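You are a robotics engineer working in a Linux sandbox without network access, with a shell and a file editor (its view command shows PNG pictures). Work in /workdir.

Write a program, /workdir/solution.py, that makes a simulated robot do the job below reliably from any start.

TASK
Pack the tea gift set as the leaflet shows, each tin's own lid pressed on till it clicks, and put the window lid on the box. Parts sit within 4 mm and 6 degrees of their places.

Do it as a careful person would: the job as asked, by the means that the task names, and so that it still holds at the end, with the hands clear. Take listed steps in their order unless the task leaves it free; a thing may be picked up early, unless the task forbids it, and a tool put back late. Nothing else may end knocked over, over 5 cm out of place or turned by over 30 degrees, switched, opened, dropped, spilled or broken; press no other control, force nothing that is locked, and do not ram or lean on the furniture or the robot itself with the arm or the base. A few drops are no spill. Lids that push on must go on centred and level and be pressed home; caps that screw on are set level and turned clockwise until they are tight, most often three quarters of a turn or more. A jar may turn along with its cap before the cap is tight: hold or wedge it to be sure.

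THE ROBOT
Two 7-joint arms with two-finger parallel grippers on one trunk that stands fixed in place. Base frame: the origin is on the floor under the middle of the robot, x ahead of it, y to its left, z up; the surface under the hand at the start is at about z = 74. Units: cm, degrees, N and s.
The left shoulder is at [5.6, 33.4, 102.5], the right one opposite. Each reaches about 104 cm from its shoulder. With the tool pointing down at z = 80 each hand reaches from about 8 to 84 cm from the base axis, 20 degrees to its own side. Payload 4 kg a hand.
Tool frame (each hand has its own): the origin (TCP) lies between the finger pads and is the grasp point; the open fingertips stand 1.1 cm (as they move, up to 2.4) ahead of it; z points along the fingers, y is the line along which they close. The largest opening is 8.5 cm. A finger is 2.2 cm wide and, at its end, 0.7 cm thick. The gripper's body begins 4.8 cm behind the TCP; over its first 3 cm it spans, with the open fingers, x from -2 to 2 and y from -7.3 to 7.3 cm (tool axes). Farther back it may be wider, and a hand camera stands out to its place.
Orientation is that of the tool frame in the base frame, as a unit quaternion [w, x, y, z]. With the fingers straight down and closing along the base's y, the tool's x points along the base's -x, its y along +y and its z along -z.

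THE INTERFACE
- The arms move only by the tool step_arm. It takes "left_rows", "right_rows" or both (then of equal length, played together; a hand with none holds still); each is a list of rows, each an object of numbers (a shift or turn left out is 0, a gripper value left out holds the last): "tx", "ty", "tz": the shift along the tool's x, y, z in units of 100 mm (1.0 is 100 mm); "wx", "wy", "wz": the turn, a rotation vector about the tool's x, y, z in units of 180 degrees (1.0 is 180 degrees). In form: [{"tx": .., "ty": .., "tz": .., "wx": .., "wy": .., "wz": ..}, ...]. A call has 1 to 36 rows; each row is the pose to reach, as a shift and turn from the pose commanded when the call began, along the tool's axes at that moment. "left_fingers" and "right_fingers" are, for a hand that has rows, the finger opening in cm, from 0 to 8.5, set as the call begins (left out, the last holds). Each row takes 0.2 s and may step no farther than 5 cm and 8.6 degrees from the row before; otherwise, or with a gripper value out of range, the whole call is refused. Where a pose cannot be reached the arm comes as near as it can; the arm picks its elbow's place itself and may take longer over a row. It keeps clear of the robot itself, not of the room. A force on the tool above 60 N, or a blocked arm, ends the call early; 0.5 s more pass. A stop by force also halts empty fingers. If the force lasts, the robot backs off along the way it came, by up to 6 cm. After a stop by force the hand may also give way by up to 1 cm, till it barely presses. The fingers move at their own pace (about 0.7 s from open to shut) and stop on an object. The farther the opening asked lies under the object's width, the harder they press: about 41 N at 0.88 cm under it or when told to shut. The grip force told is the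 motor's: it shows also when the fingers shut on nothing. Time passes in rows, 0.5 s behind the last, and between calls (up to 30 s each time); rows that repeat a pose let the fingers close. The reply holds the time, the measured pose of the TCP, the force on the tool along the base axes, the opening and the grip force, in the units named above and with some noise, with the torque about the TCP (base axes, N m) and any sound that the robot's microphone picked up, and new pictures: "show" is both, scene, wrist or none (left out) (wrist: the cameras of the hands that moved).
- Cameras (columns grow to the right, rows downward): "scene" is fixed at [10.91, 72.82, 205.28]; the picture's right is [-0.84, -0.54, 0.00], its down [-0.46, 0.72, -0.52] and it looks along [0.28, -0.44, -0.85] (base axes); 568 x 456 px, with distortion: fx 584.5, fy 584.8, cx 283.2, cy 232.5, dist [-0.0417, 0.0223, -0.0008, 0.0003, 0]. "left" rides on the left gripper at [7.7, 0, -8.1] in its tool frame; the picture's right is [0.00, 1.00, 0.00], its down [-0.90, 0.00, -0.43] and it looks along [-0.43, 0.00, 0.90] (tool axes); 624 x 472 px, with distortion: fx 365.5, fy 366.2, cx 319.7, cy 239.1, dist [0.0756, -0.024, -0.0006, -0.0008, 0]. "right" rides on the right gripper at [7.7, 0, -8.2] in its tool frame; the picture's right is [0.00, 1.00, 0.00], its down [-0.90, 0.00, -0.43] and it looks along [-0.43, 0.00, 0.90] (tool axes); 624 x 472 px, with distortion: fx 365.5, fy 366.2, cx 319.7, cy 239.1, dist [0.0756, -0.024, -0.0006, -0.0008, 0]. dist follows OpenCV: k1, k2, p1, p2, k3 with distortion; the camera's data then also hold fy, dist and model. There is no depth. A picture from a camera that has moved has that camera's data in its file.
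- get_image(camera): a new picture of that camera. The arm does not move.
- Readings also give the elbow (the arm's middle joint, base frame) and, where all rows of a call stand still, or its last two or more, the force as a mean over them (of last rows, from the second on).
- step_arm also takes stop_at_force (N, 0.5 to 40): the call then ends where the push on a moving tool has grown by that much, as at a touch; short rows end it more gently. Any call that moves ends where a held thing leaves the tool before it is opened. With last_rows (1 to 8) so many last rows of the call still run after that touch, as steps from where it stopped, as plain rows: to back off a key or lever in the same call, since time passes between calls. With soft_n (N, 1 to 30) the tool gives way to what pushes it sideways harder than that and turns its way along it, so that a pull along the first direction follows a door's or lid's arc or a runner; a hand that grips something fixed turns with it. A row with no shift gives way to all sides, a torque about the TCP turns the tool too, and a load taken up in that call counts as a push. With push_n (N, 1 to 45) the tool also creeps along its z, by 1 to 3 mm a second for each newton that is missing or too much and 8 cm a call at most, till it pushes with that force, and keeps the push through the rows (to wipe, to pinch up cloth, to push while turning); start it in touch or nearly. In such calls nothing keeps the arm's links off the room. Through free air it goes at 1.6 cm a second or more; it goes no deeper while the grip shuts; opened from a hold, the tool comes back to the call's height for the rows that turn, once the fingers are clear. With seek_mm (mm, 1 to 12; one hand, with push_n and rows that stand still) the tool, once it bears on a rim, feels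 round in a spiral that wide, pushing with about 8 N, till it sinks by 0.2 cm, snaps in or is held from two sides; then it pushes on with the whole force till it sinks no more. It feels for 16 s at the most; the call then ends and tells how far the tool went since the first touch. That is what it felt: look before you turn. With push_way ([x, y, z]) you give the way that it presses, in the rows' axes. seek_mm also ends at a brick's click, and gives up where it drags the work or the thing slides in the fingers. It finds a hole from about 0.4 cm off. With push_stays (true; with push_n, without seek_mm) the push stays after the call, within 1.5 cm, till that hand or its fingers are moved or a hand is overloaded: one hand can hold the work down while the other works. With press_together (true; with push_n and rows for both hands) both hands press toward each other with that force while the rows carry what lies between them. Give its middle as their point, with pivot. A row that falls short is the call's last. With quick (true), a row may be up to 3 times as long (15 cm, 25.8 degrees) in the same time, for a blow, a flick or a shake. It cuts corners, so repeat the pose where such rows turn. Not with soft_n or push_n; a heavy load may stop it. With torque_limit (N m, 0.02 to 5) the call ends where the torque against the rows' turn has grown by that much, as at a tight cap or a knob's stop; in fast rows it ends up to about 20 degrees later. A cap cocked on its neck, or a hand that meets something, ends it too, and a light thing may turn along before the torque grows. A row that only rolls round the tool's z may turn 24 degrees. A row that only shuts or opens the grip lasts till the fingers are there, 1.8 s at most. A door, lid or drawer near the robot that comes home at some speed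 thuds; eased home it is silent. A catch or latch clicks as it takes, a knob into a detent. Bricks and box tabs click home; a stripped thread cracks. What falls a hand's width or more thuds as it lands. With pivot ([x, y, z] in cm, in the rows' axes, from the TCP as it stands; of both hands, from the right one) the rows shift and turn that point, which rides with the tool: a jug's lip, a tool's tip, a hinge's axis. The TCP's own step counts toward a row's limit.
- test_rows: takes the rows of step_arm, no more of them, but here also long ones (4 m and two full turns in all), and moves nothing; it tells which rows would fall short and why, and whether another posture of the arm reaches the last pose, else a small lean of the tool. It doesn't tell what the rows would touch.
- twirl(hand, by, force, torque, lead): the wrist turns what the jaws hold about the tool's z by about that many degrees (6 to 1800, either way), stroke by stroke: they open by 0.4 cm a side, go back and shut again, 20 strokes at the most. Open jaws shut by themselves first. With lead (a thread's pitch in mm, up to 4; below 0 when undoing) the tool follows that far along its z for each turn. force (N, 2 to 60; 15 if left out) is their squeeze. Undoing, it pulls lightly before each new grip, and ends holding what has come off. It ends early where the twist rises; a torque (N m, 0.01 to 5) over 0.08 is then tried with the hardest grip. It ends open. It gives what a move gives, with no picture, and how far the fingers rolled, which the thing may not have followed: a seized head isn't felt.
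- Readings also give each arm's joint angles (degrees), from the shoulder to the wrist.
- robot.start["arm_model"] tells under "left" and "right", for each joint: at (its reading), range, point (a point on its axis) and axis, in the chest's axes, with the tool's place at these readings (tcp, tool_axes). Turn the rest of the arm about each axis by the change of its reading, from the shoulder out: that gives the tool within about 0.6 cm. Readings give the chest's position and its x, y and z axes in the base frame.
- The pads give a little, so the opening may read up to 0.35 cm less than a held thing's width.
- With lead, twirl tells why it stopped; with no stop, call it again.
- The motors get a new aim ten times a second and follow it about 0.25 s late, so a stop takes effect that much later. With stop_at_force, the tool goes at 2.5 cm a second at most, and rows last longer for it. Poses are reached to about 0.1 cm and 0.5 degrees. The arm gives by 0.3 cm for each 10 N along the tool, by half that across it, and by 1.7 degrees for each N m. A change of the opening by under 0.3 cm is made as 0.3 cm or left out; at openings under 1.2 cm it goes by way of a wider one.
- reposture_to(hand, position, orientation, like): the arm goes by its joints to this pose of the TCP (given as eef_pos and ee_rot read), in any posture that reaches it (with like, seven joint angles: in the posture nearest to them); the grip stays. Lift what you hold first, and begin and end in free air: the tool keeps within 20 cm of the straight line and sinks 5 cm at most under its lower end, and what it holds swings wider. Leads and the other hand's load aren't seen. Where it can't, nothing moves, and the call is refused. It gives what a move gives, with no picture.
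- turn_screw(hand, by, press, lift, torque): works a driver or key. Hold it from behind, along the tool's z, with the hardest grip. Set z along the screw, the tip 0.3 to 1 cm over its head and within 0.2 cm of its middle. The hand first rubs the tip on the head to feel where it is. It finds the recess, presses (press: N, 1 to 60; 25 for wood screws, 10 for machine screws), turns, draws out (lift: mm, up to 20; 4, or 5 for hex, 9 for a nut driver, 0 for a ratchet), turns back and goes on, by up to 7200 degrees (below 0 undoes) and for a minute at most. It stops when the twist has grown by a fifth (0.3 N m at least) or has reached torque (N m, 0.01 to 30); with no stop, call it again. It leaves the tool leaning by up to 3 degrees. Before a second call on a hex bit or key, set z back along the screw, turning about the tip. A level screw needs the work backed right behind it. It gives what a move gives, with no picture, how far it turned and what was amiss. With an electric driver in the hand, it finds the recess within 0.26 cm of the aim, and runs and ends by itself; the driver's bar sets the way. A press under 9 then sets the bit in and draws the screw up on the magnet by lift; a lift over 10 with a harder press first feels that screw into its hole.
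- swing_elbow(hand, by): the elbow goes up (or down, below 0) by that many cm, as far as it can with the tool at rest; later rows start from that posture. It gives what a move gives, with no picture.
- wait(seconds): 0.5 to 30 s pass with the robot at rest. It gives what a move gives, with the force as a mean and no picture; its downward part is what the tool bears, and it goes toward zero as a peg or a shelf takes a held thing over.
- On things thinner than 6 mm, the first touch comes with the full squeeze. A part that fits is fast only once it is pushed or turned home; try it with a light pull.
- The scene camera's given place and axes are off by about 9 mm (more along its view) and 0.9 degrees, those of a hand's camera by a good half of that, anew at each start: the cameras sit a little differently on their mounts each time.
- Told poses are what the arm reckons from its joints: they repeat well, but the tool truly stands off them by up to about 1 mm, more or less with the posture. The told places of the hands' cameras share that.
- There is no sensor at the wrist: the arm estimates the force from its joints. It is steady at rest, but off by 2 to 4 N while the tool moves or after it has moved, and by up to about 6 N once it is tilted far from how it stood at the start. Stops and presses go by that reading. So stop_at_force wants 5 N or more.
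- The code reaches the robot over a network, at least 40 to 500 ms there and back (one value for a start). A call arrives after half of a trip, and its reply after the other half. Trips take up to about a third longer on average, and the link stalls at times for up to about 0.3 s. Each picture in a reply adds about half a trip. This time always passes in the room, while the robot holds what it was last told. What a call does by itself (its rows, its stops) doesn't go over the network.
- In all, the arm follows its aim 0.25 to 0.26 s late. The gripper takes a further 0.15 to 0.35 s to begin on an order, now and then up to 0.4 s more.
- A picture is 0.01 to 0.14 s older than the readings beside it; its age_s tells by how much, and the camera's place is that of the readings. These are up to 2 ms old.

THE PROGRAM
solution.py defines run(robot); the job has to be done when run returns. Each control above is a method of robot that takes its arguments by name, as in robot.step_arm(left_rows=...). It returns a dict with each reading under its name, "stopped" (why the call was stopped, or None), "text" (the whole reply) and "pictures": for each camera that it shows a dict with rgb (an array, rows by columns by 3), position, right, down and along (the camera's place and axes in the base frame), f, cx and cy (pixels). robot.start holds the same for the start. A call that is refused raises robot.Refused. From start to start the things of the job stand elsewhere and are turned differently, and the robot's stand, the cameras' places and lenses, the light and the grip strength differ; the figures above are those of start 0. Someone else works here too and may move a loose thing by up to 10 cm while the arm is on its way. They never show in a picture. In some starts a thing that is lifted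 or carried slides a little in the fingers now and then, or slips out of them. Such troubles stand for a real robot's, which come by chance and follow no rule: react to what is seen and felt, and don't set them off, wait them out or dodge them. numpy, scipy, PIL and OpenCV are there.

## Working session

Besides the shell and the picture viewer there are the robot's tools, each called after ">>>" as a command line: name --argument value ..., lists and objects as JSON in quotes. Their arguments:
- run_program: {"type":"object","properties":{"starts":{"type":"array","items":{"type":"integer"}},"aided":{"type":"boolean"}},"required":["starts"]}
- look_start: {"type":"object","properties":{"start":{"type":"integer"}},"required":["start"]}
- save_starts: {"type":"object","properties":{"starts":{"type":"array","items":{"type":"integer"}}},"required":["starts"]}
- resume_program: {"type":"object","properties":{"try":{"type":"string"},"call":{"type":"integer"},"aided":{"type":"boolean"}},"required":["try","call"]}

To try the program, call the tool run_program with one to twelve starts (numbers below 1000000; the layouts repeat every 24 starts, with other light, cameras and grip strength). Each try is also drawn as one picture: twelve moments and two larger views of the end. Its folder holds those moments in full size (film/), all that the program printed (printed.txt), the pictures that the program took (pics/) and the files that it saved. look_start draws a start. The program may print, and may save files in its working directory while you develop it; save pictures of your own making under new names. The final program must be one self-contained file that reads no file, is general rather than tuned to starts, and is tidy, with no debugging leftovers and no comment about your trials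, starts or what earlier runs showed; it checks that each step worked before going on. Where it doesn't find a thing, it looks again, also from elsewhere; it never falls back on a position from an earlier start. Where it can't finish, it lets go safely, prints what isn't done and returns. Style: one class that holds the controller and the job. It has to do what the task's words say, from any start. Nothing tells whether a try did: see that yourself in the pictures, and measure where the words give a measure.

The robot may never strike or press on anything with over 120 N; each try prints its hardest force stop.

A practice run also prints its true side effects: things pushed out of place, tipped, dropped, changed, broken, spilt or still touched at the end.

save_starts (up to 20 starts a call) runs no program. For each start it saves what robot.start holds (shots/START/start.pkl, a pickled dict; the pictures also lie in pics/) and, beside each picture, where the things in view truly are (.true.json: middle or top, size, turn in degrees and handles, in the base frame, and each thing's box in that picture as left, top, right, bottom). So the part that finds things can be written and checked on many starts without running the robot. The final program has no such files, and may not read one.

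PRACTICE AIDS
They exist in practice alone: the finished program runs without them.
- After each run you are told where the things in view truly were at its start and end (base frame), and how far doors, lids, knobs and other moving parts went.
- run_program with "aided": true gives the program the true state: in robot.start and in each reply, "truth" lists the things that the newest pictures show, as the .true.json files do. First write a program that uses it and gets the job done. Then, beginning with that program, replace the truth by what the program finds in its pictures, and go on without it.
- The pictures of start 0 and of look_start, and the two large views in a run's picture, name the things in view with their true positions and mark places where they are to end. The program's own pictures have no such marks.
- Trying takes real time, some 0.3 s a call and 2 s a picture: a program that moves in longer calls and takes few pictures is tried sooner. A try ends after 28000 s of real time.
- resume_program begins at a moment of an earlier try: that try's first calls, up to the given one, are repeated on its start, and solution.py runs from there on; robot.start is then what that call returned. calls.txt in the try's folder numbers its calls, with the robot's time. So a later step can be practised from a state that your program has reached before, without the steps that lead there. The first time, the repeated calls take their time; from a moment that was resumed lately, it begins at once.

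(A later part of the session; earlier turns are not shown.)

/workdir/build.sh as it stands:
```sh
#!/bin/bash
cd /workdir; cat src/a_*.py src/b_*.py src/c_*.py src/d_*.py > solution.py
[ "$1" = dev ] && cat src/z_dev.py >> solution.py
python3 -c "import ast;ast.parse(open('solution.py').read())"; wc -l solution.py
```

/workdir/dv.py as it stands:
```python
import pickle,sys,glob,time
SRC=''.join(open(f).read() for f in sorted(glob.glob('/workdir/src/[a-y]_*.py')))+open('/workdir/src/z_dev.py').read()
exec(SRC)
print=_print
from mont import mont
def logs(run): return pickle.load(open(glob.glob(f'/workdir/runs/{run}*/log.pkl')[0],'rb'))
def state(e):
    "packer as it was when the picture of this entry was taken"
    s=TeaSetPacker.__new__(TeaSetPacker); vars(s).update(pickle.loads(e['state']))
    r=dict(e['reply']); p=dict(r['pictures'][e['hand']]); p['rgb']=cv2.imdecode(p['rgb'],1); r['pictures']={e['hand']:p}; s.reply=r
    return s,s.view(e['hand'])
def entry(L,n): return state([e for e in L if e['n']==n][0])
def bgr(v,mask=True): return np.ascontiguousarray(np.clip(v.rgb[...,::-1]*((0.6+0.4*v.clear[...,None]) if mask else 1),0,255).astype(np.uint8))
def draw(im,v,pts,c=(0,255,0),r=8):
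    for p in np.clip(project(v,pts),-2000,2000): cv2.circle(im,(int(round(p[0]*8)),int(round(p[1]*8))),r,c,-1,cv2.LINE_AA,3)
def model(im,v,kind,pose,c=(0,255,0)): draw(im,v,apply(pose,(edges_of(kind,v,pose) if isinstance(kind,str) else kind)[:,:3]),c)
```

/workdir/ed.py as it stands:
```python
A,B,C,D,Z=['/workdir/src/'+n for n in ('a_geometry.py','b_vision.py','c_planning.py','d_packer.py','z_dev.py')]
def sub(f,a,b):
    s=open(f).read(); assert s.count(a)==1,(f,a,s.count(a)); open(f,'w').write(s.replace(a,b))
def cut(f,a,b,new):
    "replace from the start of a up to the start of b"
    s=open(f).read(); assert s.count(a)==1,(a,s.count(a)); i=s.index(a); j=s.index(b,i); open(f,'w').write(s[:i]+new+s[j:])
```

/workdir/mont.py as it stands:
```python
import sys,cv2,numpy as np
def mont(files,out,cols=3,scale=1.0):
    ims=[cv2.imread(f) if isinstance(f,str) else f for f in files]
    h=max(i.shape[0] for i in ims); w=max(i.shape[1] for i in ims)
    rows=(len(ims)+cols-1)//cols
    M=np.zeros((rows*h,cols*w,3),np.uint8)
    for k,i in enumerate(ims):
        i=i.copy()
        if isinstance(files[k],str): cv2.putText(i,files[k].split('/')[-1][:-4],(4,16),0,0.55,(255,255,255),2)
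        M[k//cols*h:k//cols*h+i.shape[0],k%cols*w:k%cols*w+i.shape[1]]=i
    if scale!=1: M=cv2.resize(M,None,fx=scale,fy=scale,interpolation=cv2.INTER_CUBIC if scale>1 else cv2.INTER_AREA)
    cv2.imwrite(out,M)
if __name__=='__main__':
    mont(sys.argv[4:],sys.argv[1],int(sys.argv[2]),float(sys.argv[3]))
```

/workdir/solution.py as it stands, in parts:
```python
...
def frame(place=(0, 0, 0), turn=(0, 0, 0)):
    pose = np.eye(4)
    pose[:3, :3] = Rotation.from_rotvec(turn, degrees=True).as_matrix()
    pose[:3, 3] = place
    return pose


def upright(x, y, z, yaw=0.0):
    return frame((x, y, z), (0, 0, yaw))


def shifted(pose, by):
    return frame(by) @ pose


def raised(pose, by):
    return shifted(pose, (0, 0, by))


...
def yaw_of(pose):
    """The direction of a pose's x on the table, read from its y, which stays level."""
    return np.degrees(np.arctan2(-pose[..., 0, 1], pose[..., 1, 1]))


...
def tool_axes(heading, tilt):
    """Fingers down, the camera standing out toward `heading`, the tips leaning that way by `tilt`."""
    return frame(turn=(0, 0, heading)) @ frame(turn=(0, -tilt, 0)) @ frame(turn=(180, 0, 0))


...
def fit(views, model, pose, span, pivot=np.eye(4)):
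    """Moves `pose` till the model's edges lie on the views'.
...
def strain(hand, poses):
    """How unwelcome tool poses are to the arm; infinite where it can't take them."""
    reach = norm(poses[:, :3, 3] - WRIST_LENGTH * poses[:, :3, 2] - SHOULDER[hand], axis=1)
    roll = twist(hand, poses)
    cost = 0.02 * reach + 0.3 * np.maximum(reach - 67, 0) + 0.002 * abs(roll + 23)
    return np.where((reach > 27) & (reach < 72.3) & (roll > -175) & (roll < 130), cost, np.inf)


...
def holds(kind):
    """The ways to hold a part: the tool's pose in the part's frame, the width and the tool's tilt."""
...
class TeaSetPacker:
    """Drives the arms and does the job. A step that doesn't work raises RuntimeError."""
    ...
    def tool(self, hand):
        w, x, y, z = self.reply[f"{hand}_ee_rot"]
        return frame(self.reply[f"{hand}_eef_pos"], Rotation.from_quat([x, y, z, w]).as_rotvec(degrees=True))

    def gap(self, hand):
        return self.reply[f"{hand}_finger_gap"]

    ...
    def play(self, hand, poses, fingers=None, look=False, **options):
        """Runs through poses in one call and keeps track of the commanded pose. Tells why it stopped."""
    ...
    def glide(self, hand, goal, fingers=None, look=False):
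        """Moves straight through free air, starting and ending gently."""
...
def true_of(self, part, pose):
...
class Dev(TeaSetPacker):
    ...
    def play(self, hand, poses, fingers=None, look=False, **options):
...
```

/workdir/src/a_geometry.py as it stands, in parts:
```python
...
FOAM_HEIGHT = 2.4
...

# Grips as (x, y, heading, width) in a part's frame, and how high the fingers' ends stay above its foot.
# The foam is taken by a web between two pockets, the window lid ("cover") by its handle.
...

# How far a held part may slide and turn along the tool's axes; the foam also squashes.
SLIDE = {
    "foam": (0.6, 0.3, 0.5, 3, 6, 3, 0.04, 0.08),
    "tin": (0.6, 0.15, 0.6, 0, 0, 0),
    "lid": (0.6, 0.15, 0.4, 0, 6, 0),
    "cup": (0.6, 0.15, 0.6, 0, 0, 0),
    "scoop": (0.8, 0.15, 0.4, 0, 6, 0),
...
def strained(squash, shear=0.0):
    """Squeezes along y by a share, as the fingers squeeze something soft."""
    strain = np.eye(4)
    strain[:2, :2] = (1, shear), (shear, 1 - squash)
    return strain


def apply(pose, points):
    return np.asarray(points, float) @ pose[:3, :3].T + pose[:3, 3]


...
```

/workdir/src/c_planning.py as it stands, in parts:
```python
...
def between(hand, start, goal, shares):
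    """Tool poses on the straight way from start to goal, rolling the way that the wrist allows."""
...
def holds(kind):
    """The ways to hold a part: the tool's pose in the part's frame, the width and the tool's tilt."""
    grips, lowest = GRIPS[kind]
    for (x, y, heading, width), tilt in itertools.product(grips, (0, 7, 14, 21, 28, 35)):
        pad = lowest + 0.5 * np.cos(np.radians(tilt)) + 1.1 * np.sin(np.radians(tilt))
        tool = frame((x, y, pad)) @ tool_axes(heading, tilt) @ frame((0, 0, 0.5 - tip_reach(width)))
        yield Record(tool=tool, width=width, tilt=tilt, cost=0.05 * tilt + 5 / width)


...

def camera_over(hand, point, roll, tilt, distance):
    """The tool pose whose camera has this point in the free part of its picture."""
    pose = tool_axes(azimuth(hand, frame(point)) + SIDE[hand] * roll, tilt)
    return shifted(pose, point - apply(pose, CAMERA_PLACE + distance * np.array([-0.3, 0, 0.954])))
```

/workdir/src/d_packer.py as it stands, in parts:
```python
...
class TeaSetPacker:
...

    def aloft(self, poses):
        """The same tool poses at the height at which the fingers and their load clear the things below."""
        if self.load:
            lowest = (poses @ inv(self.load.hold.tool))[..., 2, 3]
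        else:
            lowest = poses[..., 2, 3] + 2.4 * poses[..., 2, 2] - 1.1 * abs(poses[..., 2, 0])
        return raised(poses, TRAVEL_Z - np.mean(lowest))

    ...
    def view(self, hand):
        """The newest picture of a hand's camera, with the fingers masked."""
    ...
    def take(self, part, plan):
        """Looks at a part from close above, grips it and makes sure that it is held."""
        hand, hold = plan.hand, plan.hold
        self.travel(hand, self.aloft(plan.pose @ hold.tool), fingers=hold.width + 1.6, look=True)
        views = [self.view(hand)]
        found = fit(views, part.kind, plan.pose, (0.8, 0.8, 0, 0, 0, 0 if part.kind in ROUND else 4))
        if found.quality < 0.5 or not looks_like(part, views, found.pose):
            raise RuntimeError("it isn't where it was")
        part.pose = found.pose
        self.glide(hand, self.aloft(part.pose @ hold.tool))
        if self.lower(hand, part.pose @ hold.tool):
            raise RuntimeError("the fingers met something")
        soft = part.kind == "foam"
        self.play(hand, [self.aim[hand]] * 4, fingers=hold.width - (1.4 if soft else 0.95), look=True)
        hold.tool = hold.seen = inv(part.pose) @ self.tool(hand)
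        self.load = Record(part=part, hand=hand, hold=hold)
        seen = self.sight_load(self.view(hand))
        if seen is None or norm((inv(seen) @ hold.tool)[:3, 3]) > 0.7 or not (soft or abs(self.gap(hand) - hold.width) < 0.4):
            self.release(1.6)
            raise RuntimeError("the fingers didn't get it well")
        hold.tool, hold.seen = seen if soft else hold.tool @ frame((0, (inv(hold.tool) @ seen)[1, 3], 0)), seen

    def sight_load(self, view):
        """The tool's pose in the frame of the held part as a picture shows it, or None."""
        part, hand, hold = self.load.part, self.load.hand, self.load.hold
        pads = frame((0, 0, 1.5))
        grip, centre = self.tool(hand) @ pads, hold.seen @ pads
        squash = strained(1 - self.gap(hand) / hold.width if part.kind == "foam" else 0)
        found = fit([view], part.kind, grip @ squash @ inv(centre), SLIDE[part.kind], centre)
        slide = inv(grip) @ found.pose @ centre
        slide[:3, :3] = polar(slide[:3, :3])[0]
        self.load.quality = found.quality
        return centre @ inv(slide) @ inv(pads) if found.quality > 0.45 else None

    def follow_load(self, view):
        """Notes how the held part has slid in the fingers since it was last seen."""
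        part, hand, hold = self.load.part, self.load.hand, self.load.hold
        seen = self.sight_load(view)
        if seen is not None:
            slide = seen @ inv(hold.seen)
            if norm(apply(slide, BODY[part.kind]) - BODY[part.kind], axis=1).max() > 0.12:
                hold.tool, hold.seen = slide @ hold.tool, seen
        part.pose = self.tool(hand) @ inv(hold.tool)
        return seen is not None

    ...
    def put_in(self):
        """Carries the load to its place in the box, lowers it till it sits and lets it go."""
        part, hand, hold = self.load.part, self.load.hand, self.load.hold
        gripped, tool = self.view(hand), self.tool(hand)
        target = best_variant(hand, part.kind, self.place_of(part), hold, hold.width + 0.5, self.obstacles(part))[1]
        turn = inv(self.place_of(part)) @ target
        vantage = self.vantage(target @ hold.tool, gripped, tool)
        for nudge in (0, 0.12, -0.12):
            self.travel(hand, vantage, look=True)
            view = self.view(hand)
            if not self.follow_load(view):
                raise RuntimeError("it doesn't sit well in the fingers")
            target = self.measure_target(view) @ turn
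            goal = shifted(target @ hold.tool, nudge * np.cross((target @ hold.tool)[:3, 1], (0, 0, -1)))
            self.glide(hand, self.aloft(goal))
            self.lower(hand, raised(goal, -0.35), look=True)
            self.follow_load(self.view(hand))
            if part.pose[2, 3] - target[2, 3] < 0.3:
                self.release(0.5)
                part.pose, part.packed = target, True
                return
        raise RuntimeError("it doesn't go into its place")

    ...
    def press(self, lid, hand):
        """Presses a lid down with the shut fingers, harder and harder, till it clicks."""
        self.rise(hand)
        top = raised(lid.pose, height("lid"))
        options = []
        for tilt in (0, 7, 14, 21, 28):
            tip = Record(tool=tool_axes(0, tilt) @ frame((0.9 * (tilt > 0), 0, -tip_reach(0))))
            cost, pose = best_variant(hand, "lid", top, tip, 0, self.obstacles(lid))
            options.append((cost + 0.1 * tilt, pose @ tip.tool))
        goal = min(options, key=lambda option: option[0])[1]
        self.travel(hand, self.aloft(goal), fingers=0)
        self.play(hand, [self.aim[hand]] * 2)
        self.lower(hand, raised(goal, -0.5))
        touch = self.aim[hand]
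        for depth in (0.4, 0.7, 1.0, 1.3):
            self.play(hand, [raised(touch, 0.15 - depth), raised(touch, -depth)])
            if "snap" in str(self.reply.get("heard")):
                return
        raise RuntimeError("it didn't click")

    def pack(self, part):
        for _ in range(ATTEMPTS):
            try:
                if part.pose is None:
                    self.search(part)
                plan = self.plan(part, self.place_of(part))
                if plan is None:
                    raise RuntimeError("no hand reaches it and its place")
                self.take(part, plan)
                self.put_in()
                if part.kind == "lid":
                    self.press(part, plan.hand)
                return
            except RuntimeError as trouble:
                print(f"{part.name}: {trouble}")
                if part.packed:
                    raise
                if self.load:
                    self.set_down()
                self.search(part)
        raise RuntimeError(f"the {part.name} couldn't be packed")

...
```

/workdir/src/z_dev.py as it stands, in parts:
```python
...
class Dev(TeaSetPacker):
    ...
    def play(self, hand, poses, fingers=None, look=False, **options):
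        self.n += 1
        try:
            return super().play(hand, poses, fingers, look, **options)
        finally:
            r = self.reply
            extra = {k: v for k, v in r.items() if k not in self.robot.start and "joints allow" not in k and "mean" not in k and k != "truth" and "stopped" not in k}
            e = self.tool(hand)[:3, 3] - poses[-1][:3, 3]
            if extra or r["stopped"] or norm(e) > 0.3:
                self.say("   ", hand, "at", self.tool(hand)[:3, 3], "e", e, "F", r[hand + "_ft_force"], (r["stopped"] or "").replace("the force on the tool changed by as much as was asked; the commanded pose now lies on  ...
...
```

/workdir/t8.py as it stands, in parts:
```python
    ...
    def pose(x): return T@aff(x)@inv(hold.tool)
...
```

```bash
cd /workdir; cat > t7.py <<'EOF'
from dv import *
for run in ('010','011_start4','011_start1'):
    L=logs(run); out=[]
    for e in L:
        s=pickle.loads(e['state'])
        if s['load'] and s['load'].part.kind=='foam': r=e['reply']; out.append((e['n'],r['left_finger_gap'],r['left_grip_force'],r['left_ft_force'][2]))
    print(run,out)
ims=[]
for n in (27,29,51,54,58,62):
    s,v=entry(L,n); ims.append(bgr(v,False))
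mont(ims,'view/a.png',3,0.75)
EOF
python3 t7.py; sed -n '52,62p' runs/011_start1/calls.txt | cut -c1-200
```

```text
010 [(22, 4.88, 8.6, 3.6), (24, 4.64, 2.3, -0.2), (26, 4.64, 2.4, 2.9)]
011_start4 [(27, 4.92, 11.5, 3.6), (29, 4.72, 3.6, -0.1), (31, 4.72, 3.3, 2.4)]
011_start1 [(27, 5.56, 30.9, 5.5), (29, 5.56, 30.0, 2.1), (31, 5.47, 28.6, 1.9), (33, 5.52, 32.8, 1.2), (35, 5.52, 32.8, 1.2), (37, 5.52, 33.0, 0.9), (39, 5.52, 33.2, 2.0), (51, 4.76, 11.2, 5.9), (58, 4.72, 10.5, 4.6)]
52 182.2 s step_arm
53 183.1 s step_arm
54 187.2 s step_arm
55 191.7 s step_arm
56 193.2 s step_arm
57 197.4 s step_arm
58 200.4 s step_arm
59 202.3 s step_arm
60 203.8 s step_arm
61 208.8 s step_arm
62 213.7 s step_armTraceback (most recent call last):
  File "/workdir/t7.py", line 10, in <module>
    s,v=entry(L,n); ims.append(bgr(v,False))
        ~~~~~^^^^^
  File "/workdir/dv.py", line 12, in entry
    def entry(L,n): return state([e for e in L if e['n']==n][0])
                                 ~~~~~~~~~~~~~~~~~~~~~~~~~~~^^^
IndexError: list index out of range
```

View /workdir/view/a.png

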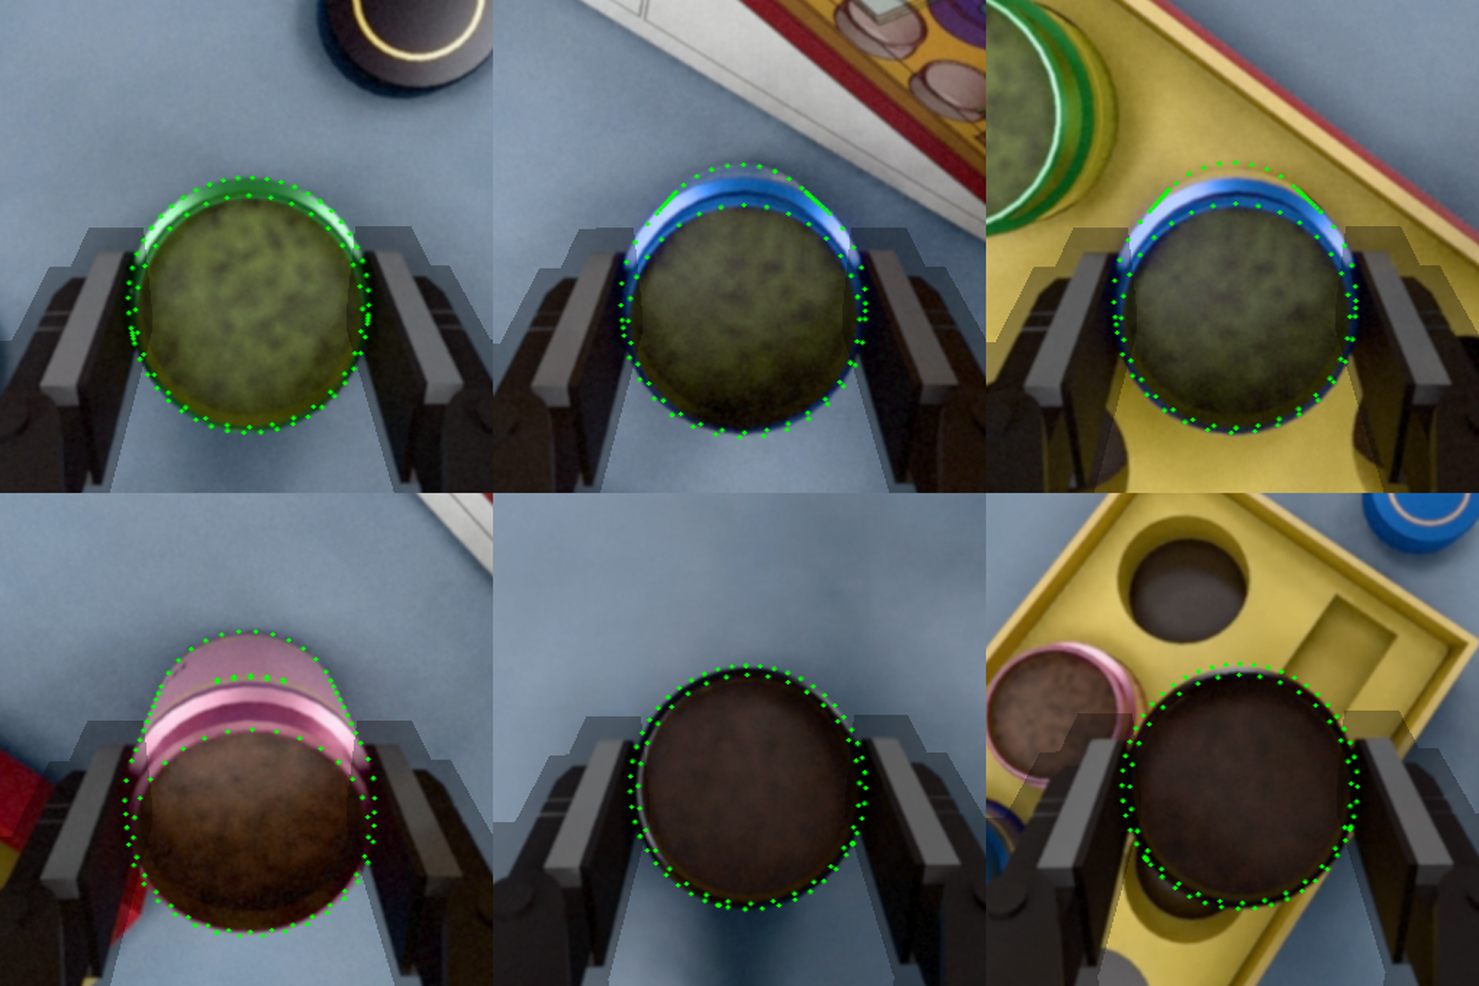

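```bash
cd /workdir; rm -f view/a.png; ./build.sh; cat >> solution.py <<'EOF'
def run(robot):
    s=TeaSetPacker(robot); h='left'
    def say(t): r=s.reply; print(t,s.tool(h)[:3,3].round(1),r['left_finger_gap'],r['left_grip_force'],r['left_ft_force'],(r['stopped'] or '')[25:70],[(t['centre'],t['yaw'],t['tilt']) for t in r.get('truth',[]) if t['name']=='foam insert'])
    say('start')
    for g in (None,4.0,3.4,2.8,2.2):
        for d in (4,-4):
            try: s.glide(h,shifted(s.aim[h],(d,0,0)),fingers=g,look=d<0)
            except RuntimeError as e: pass
            say(g)
EOF
```

```text
1111 solution.py
```

>>> resume_program --try "011_start1" --call 61 --aided true

```text
start 1: the program ran to its end; ended at 224 s after 10 calls; force stops 0; side effects: none; picture: runs/012_start1/film.png
truly, at the start (base frame, cm): tea set box middle [57.7, 3.4, 76.0], turned -91.0 degrees; foam insert middle [66.9, 50.6, 75.2], turned -157.0 degrees; jasmine tea tin middle [73.2, -12.1, 76.6], turned 122.0 degrees; oolong tea tin middle [40.7, 1.6, 76.6], turned -130.0 degrees; rose tea tin middle [81.7, -21.2, 76.6], turned 154.0 degrees; smoked tea tin middle [61.5, 31.7, 76.6], turned -97.0 degrees; tasting cup middle [46.3, 35.2, 75.9], turned -123.0 degrees; tasting cup middle [63.3, -20.6, 75.9], turned -120.0 degrees; tasting cup middle [43.3, 15.4, 75.9], turned -45.0 degrees; bamboo scoop middle [45.4, -10.4, 74.9], turned -63.0 degrees; window lid middle [64.0, -40.9, 77.2], turned 165.0 degrees; jasmine tin lid middle [70.2, 32.9, 74.6], turned -35.0 degrees; oolong tin lid middle [54.1, -21.1, 74.6], turned -111.0 degrees; rose tin lid middle [85.8, 34.6, 74.6], turned 102.0 degrees; smoked tin lid middle [72.8, 4.1, 74.6], turned -123.0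 degrees; leaflet middle [89.7, 7.0, 87.3], turned -90.0 degrees
truly, at the end (base frame, cm): tea set box middle [57.7, 3.4, 76.0], turned -91.0 degrees; foam insert middle [53.2, -5.2, 79.2], turned -90.0 degrees; jasmine tea tin middle [73.2, -12.1, 76.6], turned 122.0 degrees; oolong tea tin middle [40.7, 1.6, 76.6], turned -130.0 degrees; rose tea tin middle [81.7, -21.2, 76.6], turned 154.0 degrees; smoked tea tin middle [61.5, 31.7, 76.6], turned -97.0 degrees; tasting cup middle [46.3, 35.2, 75.9], turned -123.0 degrees; tasting cup middle [63.3, -20.6, 75.9], turned -120.0 degrees; tasting cup middle [43.3, 15.4, 75.9], turned -45.0 degrees; bamboo scoop middle [45.4, -10.4, 74.9], turned -63.0 degrees; window lid middle [64.0, -40.9, 77.2], turned 165.0 degrees; jasmine tin lid middle [70.2, 32.9, 74.6], turned -35.0 degrees; oolong tin lid middle [54.1, -21.1, 74.6], turned -111.0 degrees; rose tin lid middle [85.8, 34.6, 74.6], turned 102.0 degrees; smoked tin lid middle [72.8, 4.1, 74.6], turned -123.0 degrees; leaflet middle [89.7, 7.0, 87.3], turned -90.0 degrees
start [53.  -4.7 84. ] 4.56 0.1 [-0.3, 0.1, 2.5] and): the held thing left the tool; the comma [([53.2, -5.2, 79.2], -90.0, 0)]
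None [57.  -4.6 84. ] 4.61 0.1 [0.3, 0.1, 1.7]  [([53.2, -5.2, 79.2], -90.0, 0)]
None [53.  -4.6 84.1] 4.61 0.1 [0.1, -0.5, 1.7]  [([53.2, -5.2, 79.2], -90.0, 0)]
4.0 [57.  -4.6 84. ] 4.0 0.0 [0.9, 0.1, 2.2]  [([53.2, -5.2, 79.2], -90.0, 0)]
4.0 [53.  -4.7 84.1] 4.0 0.1 [0.3, 0.1, 2.4]  [([53.2, -5.2, 79.2], -90.0, 0)]
3.4 [56.9 -4.6 84. ] 3.4 0.1 [0.7, -0.6, 1.4]  [([53.2, -5.2, 79.2], -90.0, 0)]
3.4 [53.  -4.7 84.1] 3.4 0.0 [-0.1, 0.6, 1.5]  [([53.2, -5.2, 79.2], -90.0, 0)]
2.8 [57.  -4.6 84. ] 2.8 0.1 [-0.2, -0.3, 1.2]  [([53.2, -5.2, 79.2], -90.0, 0)]
2.8 [52.9 -4.7 84.1] 2.8 0.0 [1.3, 1.1, 2.3]  [([53.2, -5.2, 79.2], -90.0, 0)]
2.2 [57.  -4.6 84. ] 2.2 0.0 [0.1, -0.5, 2.2]  [([53.2, -5.2, 79.2], -90.0, 0)]
2.2 [53.  -4.7 84.1] 2.2 0.0 [0.8, 0.5, 0.9]  [([53.2, -5.2, 79.2], -90.0, 0)]
```

```bash
cd /workdir; ./build.sh; cat >> solution.py <<'EOF'
def run(robot):
    s=TeaSetPacker(robot); h='left'; out=open('dev.txt','w')
    def true(): 
        t=[t for t in s.reply.get('truth',[]) if t['name']=='foam insert']; return t[0] if t else None
    s.glide(h,shifted(tool_axes(0,25),(60,45,105)),look=True)
    for web,sq,tilt in [(0,0.6,0),(0,1.4,0),(0,2.6,0),(0,3.6,0),(1,0.7,0),(1,1.4,0),(1,2.2,0),(2,1.0,0),(2,1.8,0),(0,1.4,14),(1,1.4,14),(1,2.2,14)]:
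        t=true(); P=upright(*t['centre'][:2],74,t['yaw'])
        hs=[x for x in holds('foam') if x.tilt==tilt and x.width==(5.95,3.65,2.6)[web]]
        hold=min(hs,key=lambda x:strain(h,(P@x.tool)[None])[0]); G=P@hold.tool
        s.glide(h,raised(G,4),fingers=hold.width+1.6); s.glide(h,G)
        s.play(h,[s.aim[h]]*5,fingers=hold.width-sq); line=[]
        def rec(): 
            t=true(); d=inv(s.tool(h)@inv(hold.tool))@upright(*t['centre'][:2],t['centre'][2]-1.2,t['yaw'])
            line.append(f"{s.gap(h):.2f}/{s.reply['left_grip_force']:.1f} {d[:3,3].round(2).tolist()} {yaw_of(d):.1f} t{t['tilt']}")
        try:
            rec(); s.glide(h,raised(G,2)); rec()
            for k in range(2):
                s.glide(h,shifted(upright(*G[:2,3],0,0),(0,0,0))@upright(0,0,0,0)@inv(upright(*G[:2,3],0,0))@shifted(G,(-12,0,8))); s.glide(h,raised(G,2))
            rec(); s.glide(h,G)
        except RuntimeError as e: line.append(str(e))
        print(web,sq,tilt,' | '.join(line),file=out,flush=True)
        s.play(h,[s.aim[h]]*4,fingers=hold.width+1.6); s.glide(h,raised(s.aim[h],6))
EOF
```

```text
1111 solution.py
```

>>> run_program --starts '[1]' --aided true

```text
start 1: the program ran to its end; ended at 259 s after 129 calls; force stops 0; side effects: none; picture: runs/013_start1/film.png
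truly, at the start (base frame, cm): tea set box middle [57.7, 3.4, 76.0], turned -91.0 degrees; foam insert middle [66.9, 50.6, 75.2], turned -157.0 degrees; jasmine tea tin middle [73.2, -12.1, 76.6], turned 122.0 degrees; oolong tea tin middle [40.7, 1.6, 76.6], turned -130.0 degrees; rose tea tin middle [81.7, -21.2, 76.6], turned 154.0 degrees; smoked tea tin middle [61.5, 31.7, 76.6], turned -97.0 degrees; tasting cup middle [46.3, 35.2, 75.9], turned -123.0 degrees; tasting cup middle [63.3, -20.6, 75.9], turned -120.0 degrees; tasting cup middle [43.3, 15.4, 75.9], turned -45.0 degrees; bamboo scoop middle [45.4, -10.4, 74.9], turned -63.0 degrees; window lid middle [64.0, -40.9, 77.2], turned 165.0 degrees; jasmine tin lid middle [70.2, 32.9, 74.6], turned -35.0 degrees; oolong tin lid middle [54.1, -21.1, 74.6], turned -111.0 degrees; rose tin lid middle [85.8, 34.6, 74.6], turned 102.0 degrees; smoked tin lid middle [72.8, 4.1, 74.6], turned -123.0 degrees; leaflet middle [89.7, 7.0, 87.3], turned -90.0 degrees
truly, at the end (base frame, cm): tea set box middle [57.7, 3.4, 76.0], turned -91.0 degrees; foam insert middle [67.8, 50.5, 75.2], turned -140.0 degrees; jasmine tea tin middle [73.2, -12.1, 76.6], turned 122.0 degrees; oolong tea tin middle [40.7, 1.6, 76.6], turned -130.0 degrees; rose tea tin middle [81.7, -21.2, 76.6], turned 154.0 degrees; smoked tea tin middle [61.5, 31.7, 76.6], turned -97.0 degrees; tasting cup middle [46.3, 35.2, 75.9], turned -123.0 degrees; tasting cup middle [63.3, -20.6, 75.9], turned -120.0 degrees; tasting cup middle [43.3, 15.4, 75.9], turned -45.0 degrees; bamboo scoop middle [45.4, -10.4, 74.9], turned -63.0 degrees; window lid middle [64.0, -40.9, 77.2], turned 165.0 degrees; jasmine tin lid middle [70.2, 32.9, 74.6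], turned -35.0 degrees; oolong tin lid middle [54.1, -21.1, 74.6], turned -111.0 degrees; rose tin lid middle [85.8, 34.6, 74.6], turned 102.0 degrees; smoked tin lid middle [72.8, 4.1, 74.6], turned -123.0 degrees
```

```bash
cd /workdir; cat runs/013_start1/dev.txt
```

```text
0 0.6 0 5.40/4.4 [-0.07, -0.01, -0.11] 0.3 t0 | 5.32/2.1 [-0.04, 0.05, -0.08] 0.2 t0 | 5.28/0.9 [-0.07, 0.05, -0.1] 0.2 t0
0 1.4 0 4.89/22.4 [0.03, 0.01, -0.17] 1.0 t0 | 4.68/7.1 [-0.0, 0.03, -0.18] 0.1 t1 | 4.63/2.9 [0.03, -0.05, -0.21] 1.0 t0
0 2.6 0 4.61/31.9 [-0.02, -0.05, -0.17] 0.7 t0 | 3.92/31.3 [-0.09, 0.07, -0.31] -0.0 t0 | 3.64/13.2 [-0.05, 0.12, -0.26] -1.0 t0
0 3.6 0 4.63/32.8 [-0.06, 0.07, -0.17] 0.9 t0 | 4.07/32.5 [-0.07, 0.06, -0.3] 0.1 t1 | 3.16/26.6 [-0.28, 0.33, -0.34] 2.1 t0
1 0.7 0 3.00/4.4 [-0.07, -0.01, -0.05] 1.0 t0 | it slipped out of the fingers
1 1.4 0 2.48/9.7 [-0.09, 0.01, -0.1] 2.9 t0 | 2.44/7.5 [-0.09, 0.07, -0.13] 3.7 t0 | 2.52/10.0 [-0.01, 0.07, -0.11] 1.8 t1
1 2.2 0 2.44/30.7 [0.01, 0.08, -0.07] 2.4 t0 | 2.00/30.0 [-0.09, 0.14, -0.08] 3.9 t0 | 1.92/18.9 [-0.06, 0.12, -0.14] 4.0 t0
2 1.0 0 1.88/13.5 [-0.17, 0.0, -0.02] 1.0 t0 | 1.76/8.9 [-0.18, -0.02, 0.02] 1.1 t0 | 1.76/6.5 [-0.15, 0.02, -0.06] 1.0 t0
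2 1.8 0 1.81/29.8 [0.08, -0.13, -0.08] 1.2 t0 | 1.48/20.9 [0.07, -0.13, -0.14] 2.0 t0 | 1.36/21.4 [0.03, -0.12, -0.04] 1.1 t0
0 1.4 14 5.64/32.7 [-0.02, -0.0, -0.13] -0.1 t1 | 5.64/32.1 [-0.03, -0.04, -0.1] -0.1 t1 | 5.64/32.3 [-0.05, -0.04, -0.11] 0.1 t1
1 1.4 14 2.67/26.2 [0.02, -0.02, -0.05] 2.7 t0 | 2.56/14.6 [-0.04, -0.03, -0.1] 2.9 t1 | 2.44/7.5 [-0.11, -0.02, -0.06] 2.9 t0
1 2.2 14 2.67/32.7 [-0.1, 0.08, -0.12] 2.9 t0 | 2.37/26.4 [-0.11, 0.06, -0.11] 2.9 t1 | 1.96/18.8 [-0.15, 0.09, -0.15] 3.1 t1
```

```bash
cd /workdir; cat > t7.py <<'EOF'
import dv
from dv import *
L=logs('011_start1')
for n in (27,29,33,37):
    s,v=entry(L,n); h='left'; hold=s.load.hold
    pads=frame((0,0,1.5)); grip,centre=s.tool(h)@pads,hold.seen@pads
    t=[t for t in s.reply['truth'] if t['name']=='foam insert'][0]
    for span in ((.6,.3,.6,3,6,3),(.6,.3,.6,3,6,3,.15,.08)):
        f=fit([v],'foam',grip@inv(centre),span,centre)
        sl=inv(grip)@f.pose@centre; R,S=polar(sl[:3,:3]); sl[:3,:3]=R
        print(n,round(f.quality,2),np.diag(S),round(S[0,1],3),true_of(s,s.foam,grip@sl@inv(centre)))
EOF
python3 t7.py
python3 - <<'EOF'
s=open('/workdir/solution.py').read()
a=s.index('    for web,sq,tilt in [');b=s.index('\n',a)
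s=s[:a]+'    for web,sq,tilt,pick in [(0,1.8,7,min),(0,1.8,14,min),(0,1.8,21,min),(0,1.8,28,min),(0,1.8,7,max),(0,1.8,14,max),(0,1.8,21,max),(1,1.8,21,min),(1,1.8,28,min),(0,1.8,14,min)]:'+s[b:]
s=s.replace("hold=min(hs,key=lambda x:strain(h,(P@x.tool)[None])[0])","hold=pick(hs,key=lambda x:-(P@x.tool)[0,0])").replace("print(web,sq,tilt,","print(web,sq,tilt,pick.__name__,")
open('/workdir/solution.py','w').write(s)
EOF
```

```text
27 0.5 [1. 1. 1.] 0.0 [-0.13  0.02 -0.04] dyaw 1.0 tilt 0.9/0
27 0.99 [1. 1. 1.] 0.036 [-0.39  0.08 -0.49] dyaw 0.3 tilt 0.4/0
29 0.38 [1. 1. 1.] 0.0 [-0.09 -0.39 -0.45] dyaw 0.8 tilt 0.3/1
29 0.98 [1.   1.01 1.  ] 0.041 [-0.37 -0.3  -0.57] dyaw 0.1 tilt 0.8/1
33 0.49 [1. 1. 1.] 0.0 [-0.17 -0.24 -0.47] dyaw 1.4 tilt 6.0/3
33 0.99 [1.   1.01 1.  ] 0.034 [-0.42 -0.22 -0.54] dyaw 0.1 tilt 2.5/3
37 0.44 [1. 1. 1.] 0.0 [-0.21 -0.35 -0.15] dyaw 0.1 tilt 0.8/4
37 0.99 [1.   1.01 1.  ] 0.029 [-0.37 -0.26 -0.36] dyaw -0.2 tilt 3.6/4
```

>>> run_program --starts '[4]' --aided true

```text
start 4: the program ran to its end; ended at 219 s after 113 calls; force stops 0; side effects: none; picture: runs/014_start4/film.png
truly, at the start (base frame, cm): tea set box middle [58.5, 1.6, 76.0], turned -89.0 degrees; foam insert middle [54.0, 47.6, 75.2], turned -163.0 degrees; jasmine tea tin middle [62.7, -25.9, 76.6], turned 149.0 degrees; oolong tea tin middle [72.5, 11.0, 76.6], turned 99.0 degrees; rose tea tin middle [71.4, -11.7, 76.6], turned 34.0 degrees; smoked tea tin middle [75.6, 32.4, 76.6], turned 170.0 degrees; tasting cup middle [72.2, 19.9, 75.9], turned -149.0 degrees; tasting cup middle [49.4, -28.7, 75.9], turned 123.0 degrees; tasting cup middle [40.6, 10.0, 75.9], turned -138.0 degrees; bamboo scoop middle [46.2, -12.4, 74.9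], turned -67.0 degrees; window lid middle [58.0, -45.8, 77.2], turned 173.0 degrees; jasmine tin lid middle [37.0, 29.5, 74.6], turned -92.0 degrees; oolong tin lid middle [56.5, -18.0, 74.6], turned 4.0 degrees; rose tin lid middle [53.7, 23.2, 74.6], turned -116.0 degrees; smoked tin lid middle [71.3, -27.0, 74.6], turned 139.0 degrees
truly, at the end (base frame, cm): tea set box middle [58.5, 1.6, 76.0], turned -89.0 degrees; foam insert middle [53.3, 47.3, 75.2], turned -154.0 degrees; jasmine tea tin middle [62.7, -25.9, 76.6], turned 149.0 degrees; oolong tea tin middle [72.5, 11.0, 76.6], turned 99.0 degrees; rose tea tin middle [71.4, -11.7, 76.6], turned 34.0 degrees; smoked tea tin middle [75.6, 32.4, 76.6], turned 170.0 degrees; tasting cup middle [72.2, 19.9, 75.9], turned -149.0 degrees; tasting cup middle [49.4, -28.7, 75.9], turned 123.0 degrees; tasting cup middle [40.6, 10.0, 75.9], turned -138.0 degrees; bamboo scoop middle [46.2, -12.4, 74.9], turned -67.0 degrees; window lid middle [58.0, -45.8, 77.2], turned 173.0 degrees; jasmine tin lid middle [37.0, 29.5, 74.6], turned -92.0 degrees; oolong tin lid middle [56.5, -18.0, 74.6], turned 4.0 degrees; rose tin lid middle [53.7, 23.2, 74.6], turned -116.0 degrees; smoked tin lid middle [71.3, -27.0, 74.6], turned 139.0 degrees
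```

```bash
cd /workdir; cat runs/014_start4/dev.txt
```

```text
0 1.8 7 min 5.00/17.6 [-0.05, -0.01, -0.15] 0.7 t0 | 4.84/18.7 [-0.06, -0.02, -0.18] 0.2 t0 | 4.36/5.2 [-0.13, 0.14, -0.31] 1.1 t0
0 1.8 14 min 5.68/21.7 [0.07, -0.03, -0.12] 1.0 t0 | 5.68/22.4 [0.01, -0.04, -0.08] 1.0 t0 | 5.68/21.4 [0.13, -0.04, -0.07] 1.0 t1
0 1.8 21 min 5.76/21.8 [0.11, -0.09, -0.18] 0.2 t0 | 5.76/22.2 [0.05, -0.11, -0.21] 0.2 t1 | 5.76/22.5 [0.12, -0.08, -0.2] 0.8 t1
0 1.8 28 min 5.84/21.6 [0.17, -0.05, -0.29] 1.0 t1 | 5.84/22.3 [0.13, -0.12, -0.25] 0.9 t1 | 5.84/22.2 [0.2, -0.09, -0.3] 0.3 t1
0 1.8 7 max 5.04/18.3 [0.05, 0.11, -0.17] 0.7 t0 | 4.84/18.7 [-0.06, 0.04, -0.19] -0.3 t0 | 4.36/5.6 [-0.04, 0.25, -0.28] 0.2 t1
0 1.8 14 max 5.64/21.6 [0.06, 0.04, -0.07] 0.8 t0 | 5.64/21.7 [-0.01, 0.09, -0.08] 0.9 t0 | 5.64/22.0 [-0.01, 0.04, -0.08] 0.8 t0
0 1.8 21 max 5.76/21.2 [0.01, 0.07, -0.09] 0.7 t0 | 5.76/21.8 [-0.0, 0.11, -0.14] 0.8 t0 | 5.76/21.3 [0.0, 0.08, -0.08] 1.0 t0
1 1.8 21 min 3.36/21.8 [0.05, -0.01, -0.06] 2.0 t1 | 3.36/21.7 [0.09, 0.0, -0.01] 2.1 t2 | 3.36/21.8 [0.03, -0.0, -0.04] 1.9 t1
1 1.8 28 min 3.56/22.1 [0.14, 0.11, -0.08] 1.9 t1 | 3.56/21.2 [0.11, 0.07, -0.12] 1.9 t1 | 3.52/22.2 [0.14, 0.09, -0.08] 1.9 t1
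0 1.8 14 min 5.68/21.3 [0.07, -0.03, -0.1] 1.1 t0 | 5.56/21.7 [0.1, -0.07, -0.12] 0.2 t1 | 5.60/22.4 [0.02, -0.09, -0.2] 0.7 t2
```

```bash
cd /workdir; python3 - <<'EOF'
from ed import *
cut(A,'# Grips as (x, y','# How far a held','''# How parts are held: grips as (x, y, heading, width) in the part's frame, how high the fingers' ends stay
# above its foot, and the tool's tilts. The window lid ("cover") is taken by its handle and the foam by a
# web between two pockets, where slanted fingers wedge and don't sink in.
TILTS = (0, 7, 14, 21, 28, 35)
WEBS = [(-0.75, -0.18, -50.1, 5.95), (-0.98, -0.2, 36.3, 3.65), (2.21, -0.22, -17.6, 2.6)]
GRIPS = {
    "foam": ([(x, y, heading + turn, width) for x, y, heading, width in WEBS for turn in (0, 180)], 0.6, (21, 28)),
    "tin": ([(0, 0, 0, 5.0)], 3.0, TILTS),
    "lid": ([(0, 0, 0, 5.0)], 0.25, TILTS),
    "cup": ([(0, 0, 0, 4.5)], 2.7, TILTS),
    "scoop": ([(0, 0, 0, 2.65)], 1.0, TILTS),
    "cover": ([(0, 0, 0, 1.4)], 4.9, TILTS),
}

''')
sub(A,"# How far a held part may slide and turn along the tool's axes; the foam also squashes.","# How far a held part may slide and turn, with y the line along which the fingers close; foam also squashes.")
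sub(A,'"foam": (0.6, 0.3, 0.5, 3, 6, 3, 0.04, 0.08)','"foam": (0.6, 0.3, 0.6, 2, 5, 2, 0.06, 0.06)')
sub(C,'''    grips, lowest = GRIPS[kind]
    for (x, y, heading, width), tilt in itertools.product(grips, (0, 7, 14, 21, 28, 35)):''','''    grips, lowest, tilts = GRIPS[kind]
    for (x, y, heading, width), tilt in itertools.product(grips, tilts):''')
sub(C,'cost=0.05 * tilt + 5 / width','cost=0.05 * tilt + 10 / width')
sub(C,'def camera_over(','''def corner_first(target, signs):
    """Poses that dip one corner of the foam into the box, nest it in the box's corner and level it."""
    corner = np.array([13.6 * signs[0], 6.7 * signs[1], 0])
    steps = [(0.35, 0.35, 4.3, 1), (0.35, 0.35, 3.1, 1), (-0.3, 0.35, 3.1, 1), (-0.3, 0.35, 2.3, 1),
             (-0.3, -0.2, 2.3, 1), (-0.23, -0.23, 2.3, 0), (-0.23, -0.23, 0, 0)]
    return [target @ frame(corner + (-signs[0] * x, -signs[1] * y, z), lean * np.array([-7 * signs[1], 1.8 * signs[0], 0]))
            @ frame(-corner) for x, y, z, lean in steps]


def camera_over(''')
cut(D,'        pads = frame((0, 0, 1.5))','    def follow_load','''        pads = apply(hold.seen, (0, 0, 1.5))
        centre = upright(*pads[:2], FOAM_HEIGHT if part.kind == "foam" else pads[2], yaw_of(hold.seen))
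        squash = strained(1 - self.gap(hand) / hold.width if part.kind == "foam" else 0)
        guess = self.tool(hand) @ inv(hold.seen) @ centre @ squash @ inv(centre)
        found = fit([view], part.kind, guess, SLIDE[part.kind], centre)
        self.load.quality = found.quality
        if found.quality < 0.45:
            return None
        # A squashed thing keeps its size across the squash, which tells how far from the camera it is.
        pose, eye = found.pose @ centre, view.camera[:3, 3]
        pose[:3, :3], strain = polar(pose[:3, :3])
        pose[:3, 3] = eye + (pose[:3, 3] - eye) / np.linalg.eigvalsh(strain[:2, :2])[-1]
        return centre @ inv(pose) @ self.tool(hand)

''')
sub(D,'(1.4 if soft else 0.95)','(1.8 if soft else 0.95)')
sub(D,'''            goal = shifted(target @ hold.tool, nudge * np.cross((target @ hold.tool)[:3, 1], (0, 0, -1)))
            self.glide(hand, self.aloft(goal))
''','''            if part is self.foam:
                *way, target = corner_first(target, (1, 1) if nudge > 0 else (-1, -1))
                self.glide(hand, self.aloft(way[0] @ hold.tool))
                self.glide(hand, way[0] @ hold.tool)
                self.feel_along(hand, [pose @ hold.tool for pose in way[1:]])
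                goal = target @ hold.tool
            else:
                goal = shifted(target @ hold.tool, nudge * np.cross((target @ hold.tool)[:3, 1], (0, 0, -1)))
                self.glide(hand, self.aloft(goal))
''')
sub(D,'''    def aloft(self''','''    def feel_along(self, hand, stations):
        """Moves slowly through stations and stops at a firm touch."""
        stations = [self.aim[hand], *stations]
        poses = [pose for a, b in zip(stations, stations[1:]) for pose in between(hand, a, b, (0.25, 0.5, 0.75, 1, 1))[0]]
        if self.play(hand, poses, stop_at_force=12):
            self.aim[hand] = self.tool(hand)

    def aloft(self''')
cut(D,'        for depth in (0.4, 0.7','    def pack','''        for depth in np.arange(1, 4.6, 0.5):
            self.play(hand, [raised(touch, 0.25 - depth), raised(touch, -depth)])
            if "snap" in str(self.reply.get("heard")):
                return
            if self.reply[f"{hand}_ft_force"][2] > 45:
                break
        raise RuntimeError("it didn't click")

''')
sub(Z,'''if extra or r["stopped"] or norm(e) > 0.3:''','''if extra or r["stopped"] or (norm(e) > 0.3 and self.gap(hand) > 0.5):''')
sub(Z,'''        finally:
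            r = self.reply''','''        finally:
            r = self.reply
            if "left the tool" in (r["stopped"] or ""): self.say("  DROP", [(t["name"], t["centre"], t["tilt"]) for t in r.get("truth", []) if t["tilt"] > 2 or norm(np.subtract(t["centre"], self.tool(hand)[:3, 3])[:2]) < 7])''')
EOF
cat > t7.py <<'EOF'
from dv import *
for run,ns in (('011_start1',(27,29,33,37,51)),('011_start4',(27,29,31))):
  L=logs(run)
  for n in ns:
    s,v=entry(L,n); seen=s.sight_load(v)
    print(n,round(s.load.quality,2),true_of(s,s.foam,s.tool('left')@inv(seen)))
print(np.array([apply(p,[(13.6,6.7,0),(-13.6,6.7,0),(13.6,-6.7,0)]).ravel() for p in corner_first(np.eye(4),(1,1))]))
EOF
python3 t7.py; ./build.sh dev
```

```text
27 0.99 [-0.23 -0.03 -0.06] dyaw 0.3 tilt 0.2/0
29 0.98 [-0.18 -0.19 -0.06] dyaw 0.1 tilt 0.7/1
33 0.98 [-0.26 -0.12 -0.08] dyaw 0.1 tilt 2.5/3
37 0.99 [-0.24 -0.17 -0.01] dyaw -0.2 tilt 3.6/4
51 0.99 [-0.19 -0.02 -0.03] dyaw -0.2 tilt 0.2/0
27 1.0 [-0.04 -0.03  0.  ] dyaw -0.5 tilt 0.0/0
29 0.98 [-0.08 -0.12 -0.09] dyaw -0.4 tilt 0.5/0
31 0.93 [-0.02 -0.03 -0.02] dyaw 0.1 tilt 0.1/0
[[ 13.25   6.35   4.3  -13.94   6.4    5.15  13.28  -6.95   5.93]
 [ 13.25   6.35   3.1  -13.94   6.4    3.95  13.28  -6.95   4.73]
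 [ 13.9    6.35   3.1  -13.29   6.4    3.95  13.93  -6.95   4.73]
 [ 13.9    6.35   2.3  -13.29   6.4    3.15  13.93  -6.95   3.93]
 [ 13.9    6.9    2.3  -13.29   6.95   3.15  13.93  -6.4    3.93]
 [ 13.83   6.93   2.3  -13.37   6.93   2.3   13.83  -6.47   2.3 ]
 [ 13.83   6.93   0.   -13.37   6.93   0.    13.83  -6.47   0.  ]]
1215 solution.py
```

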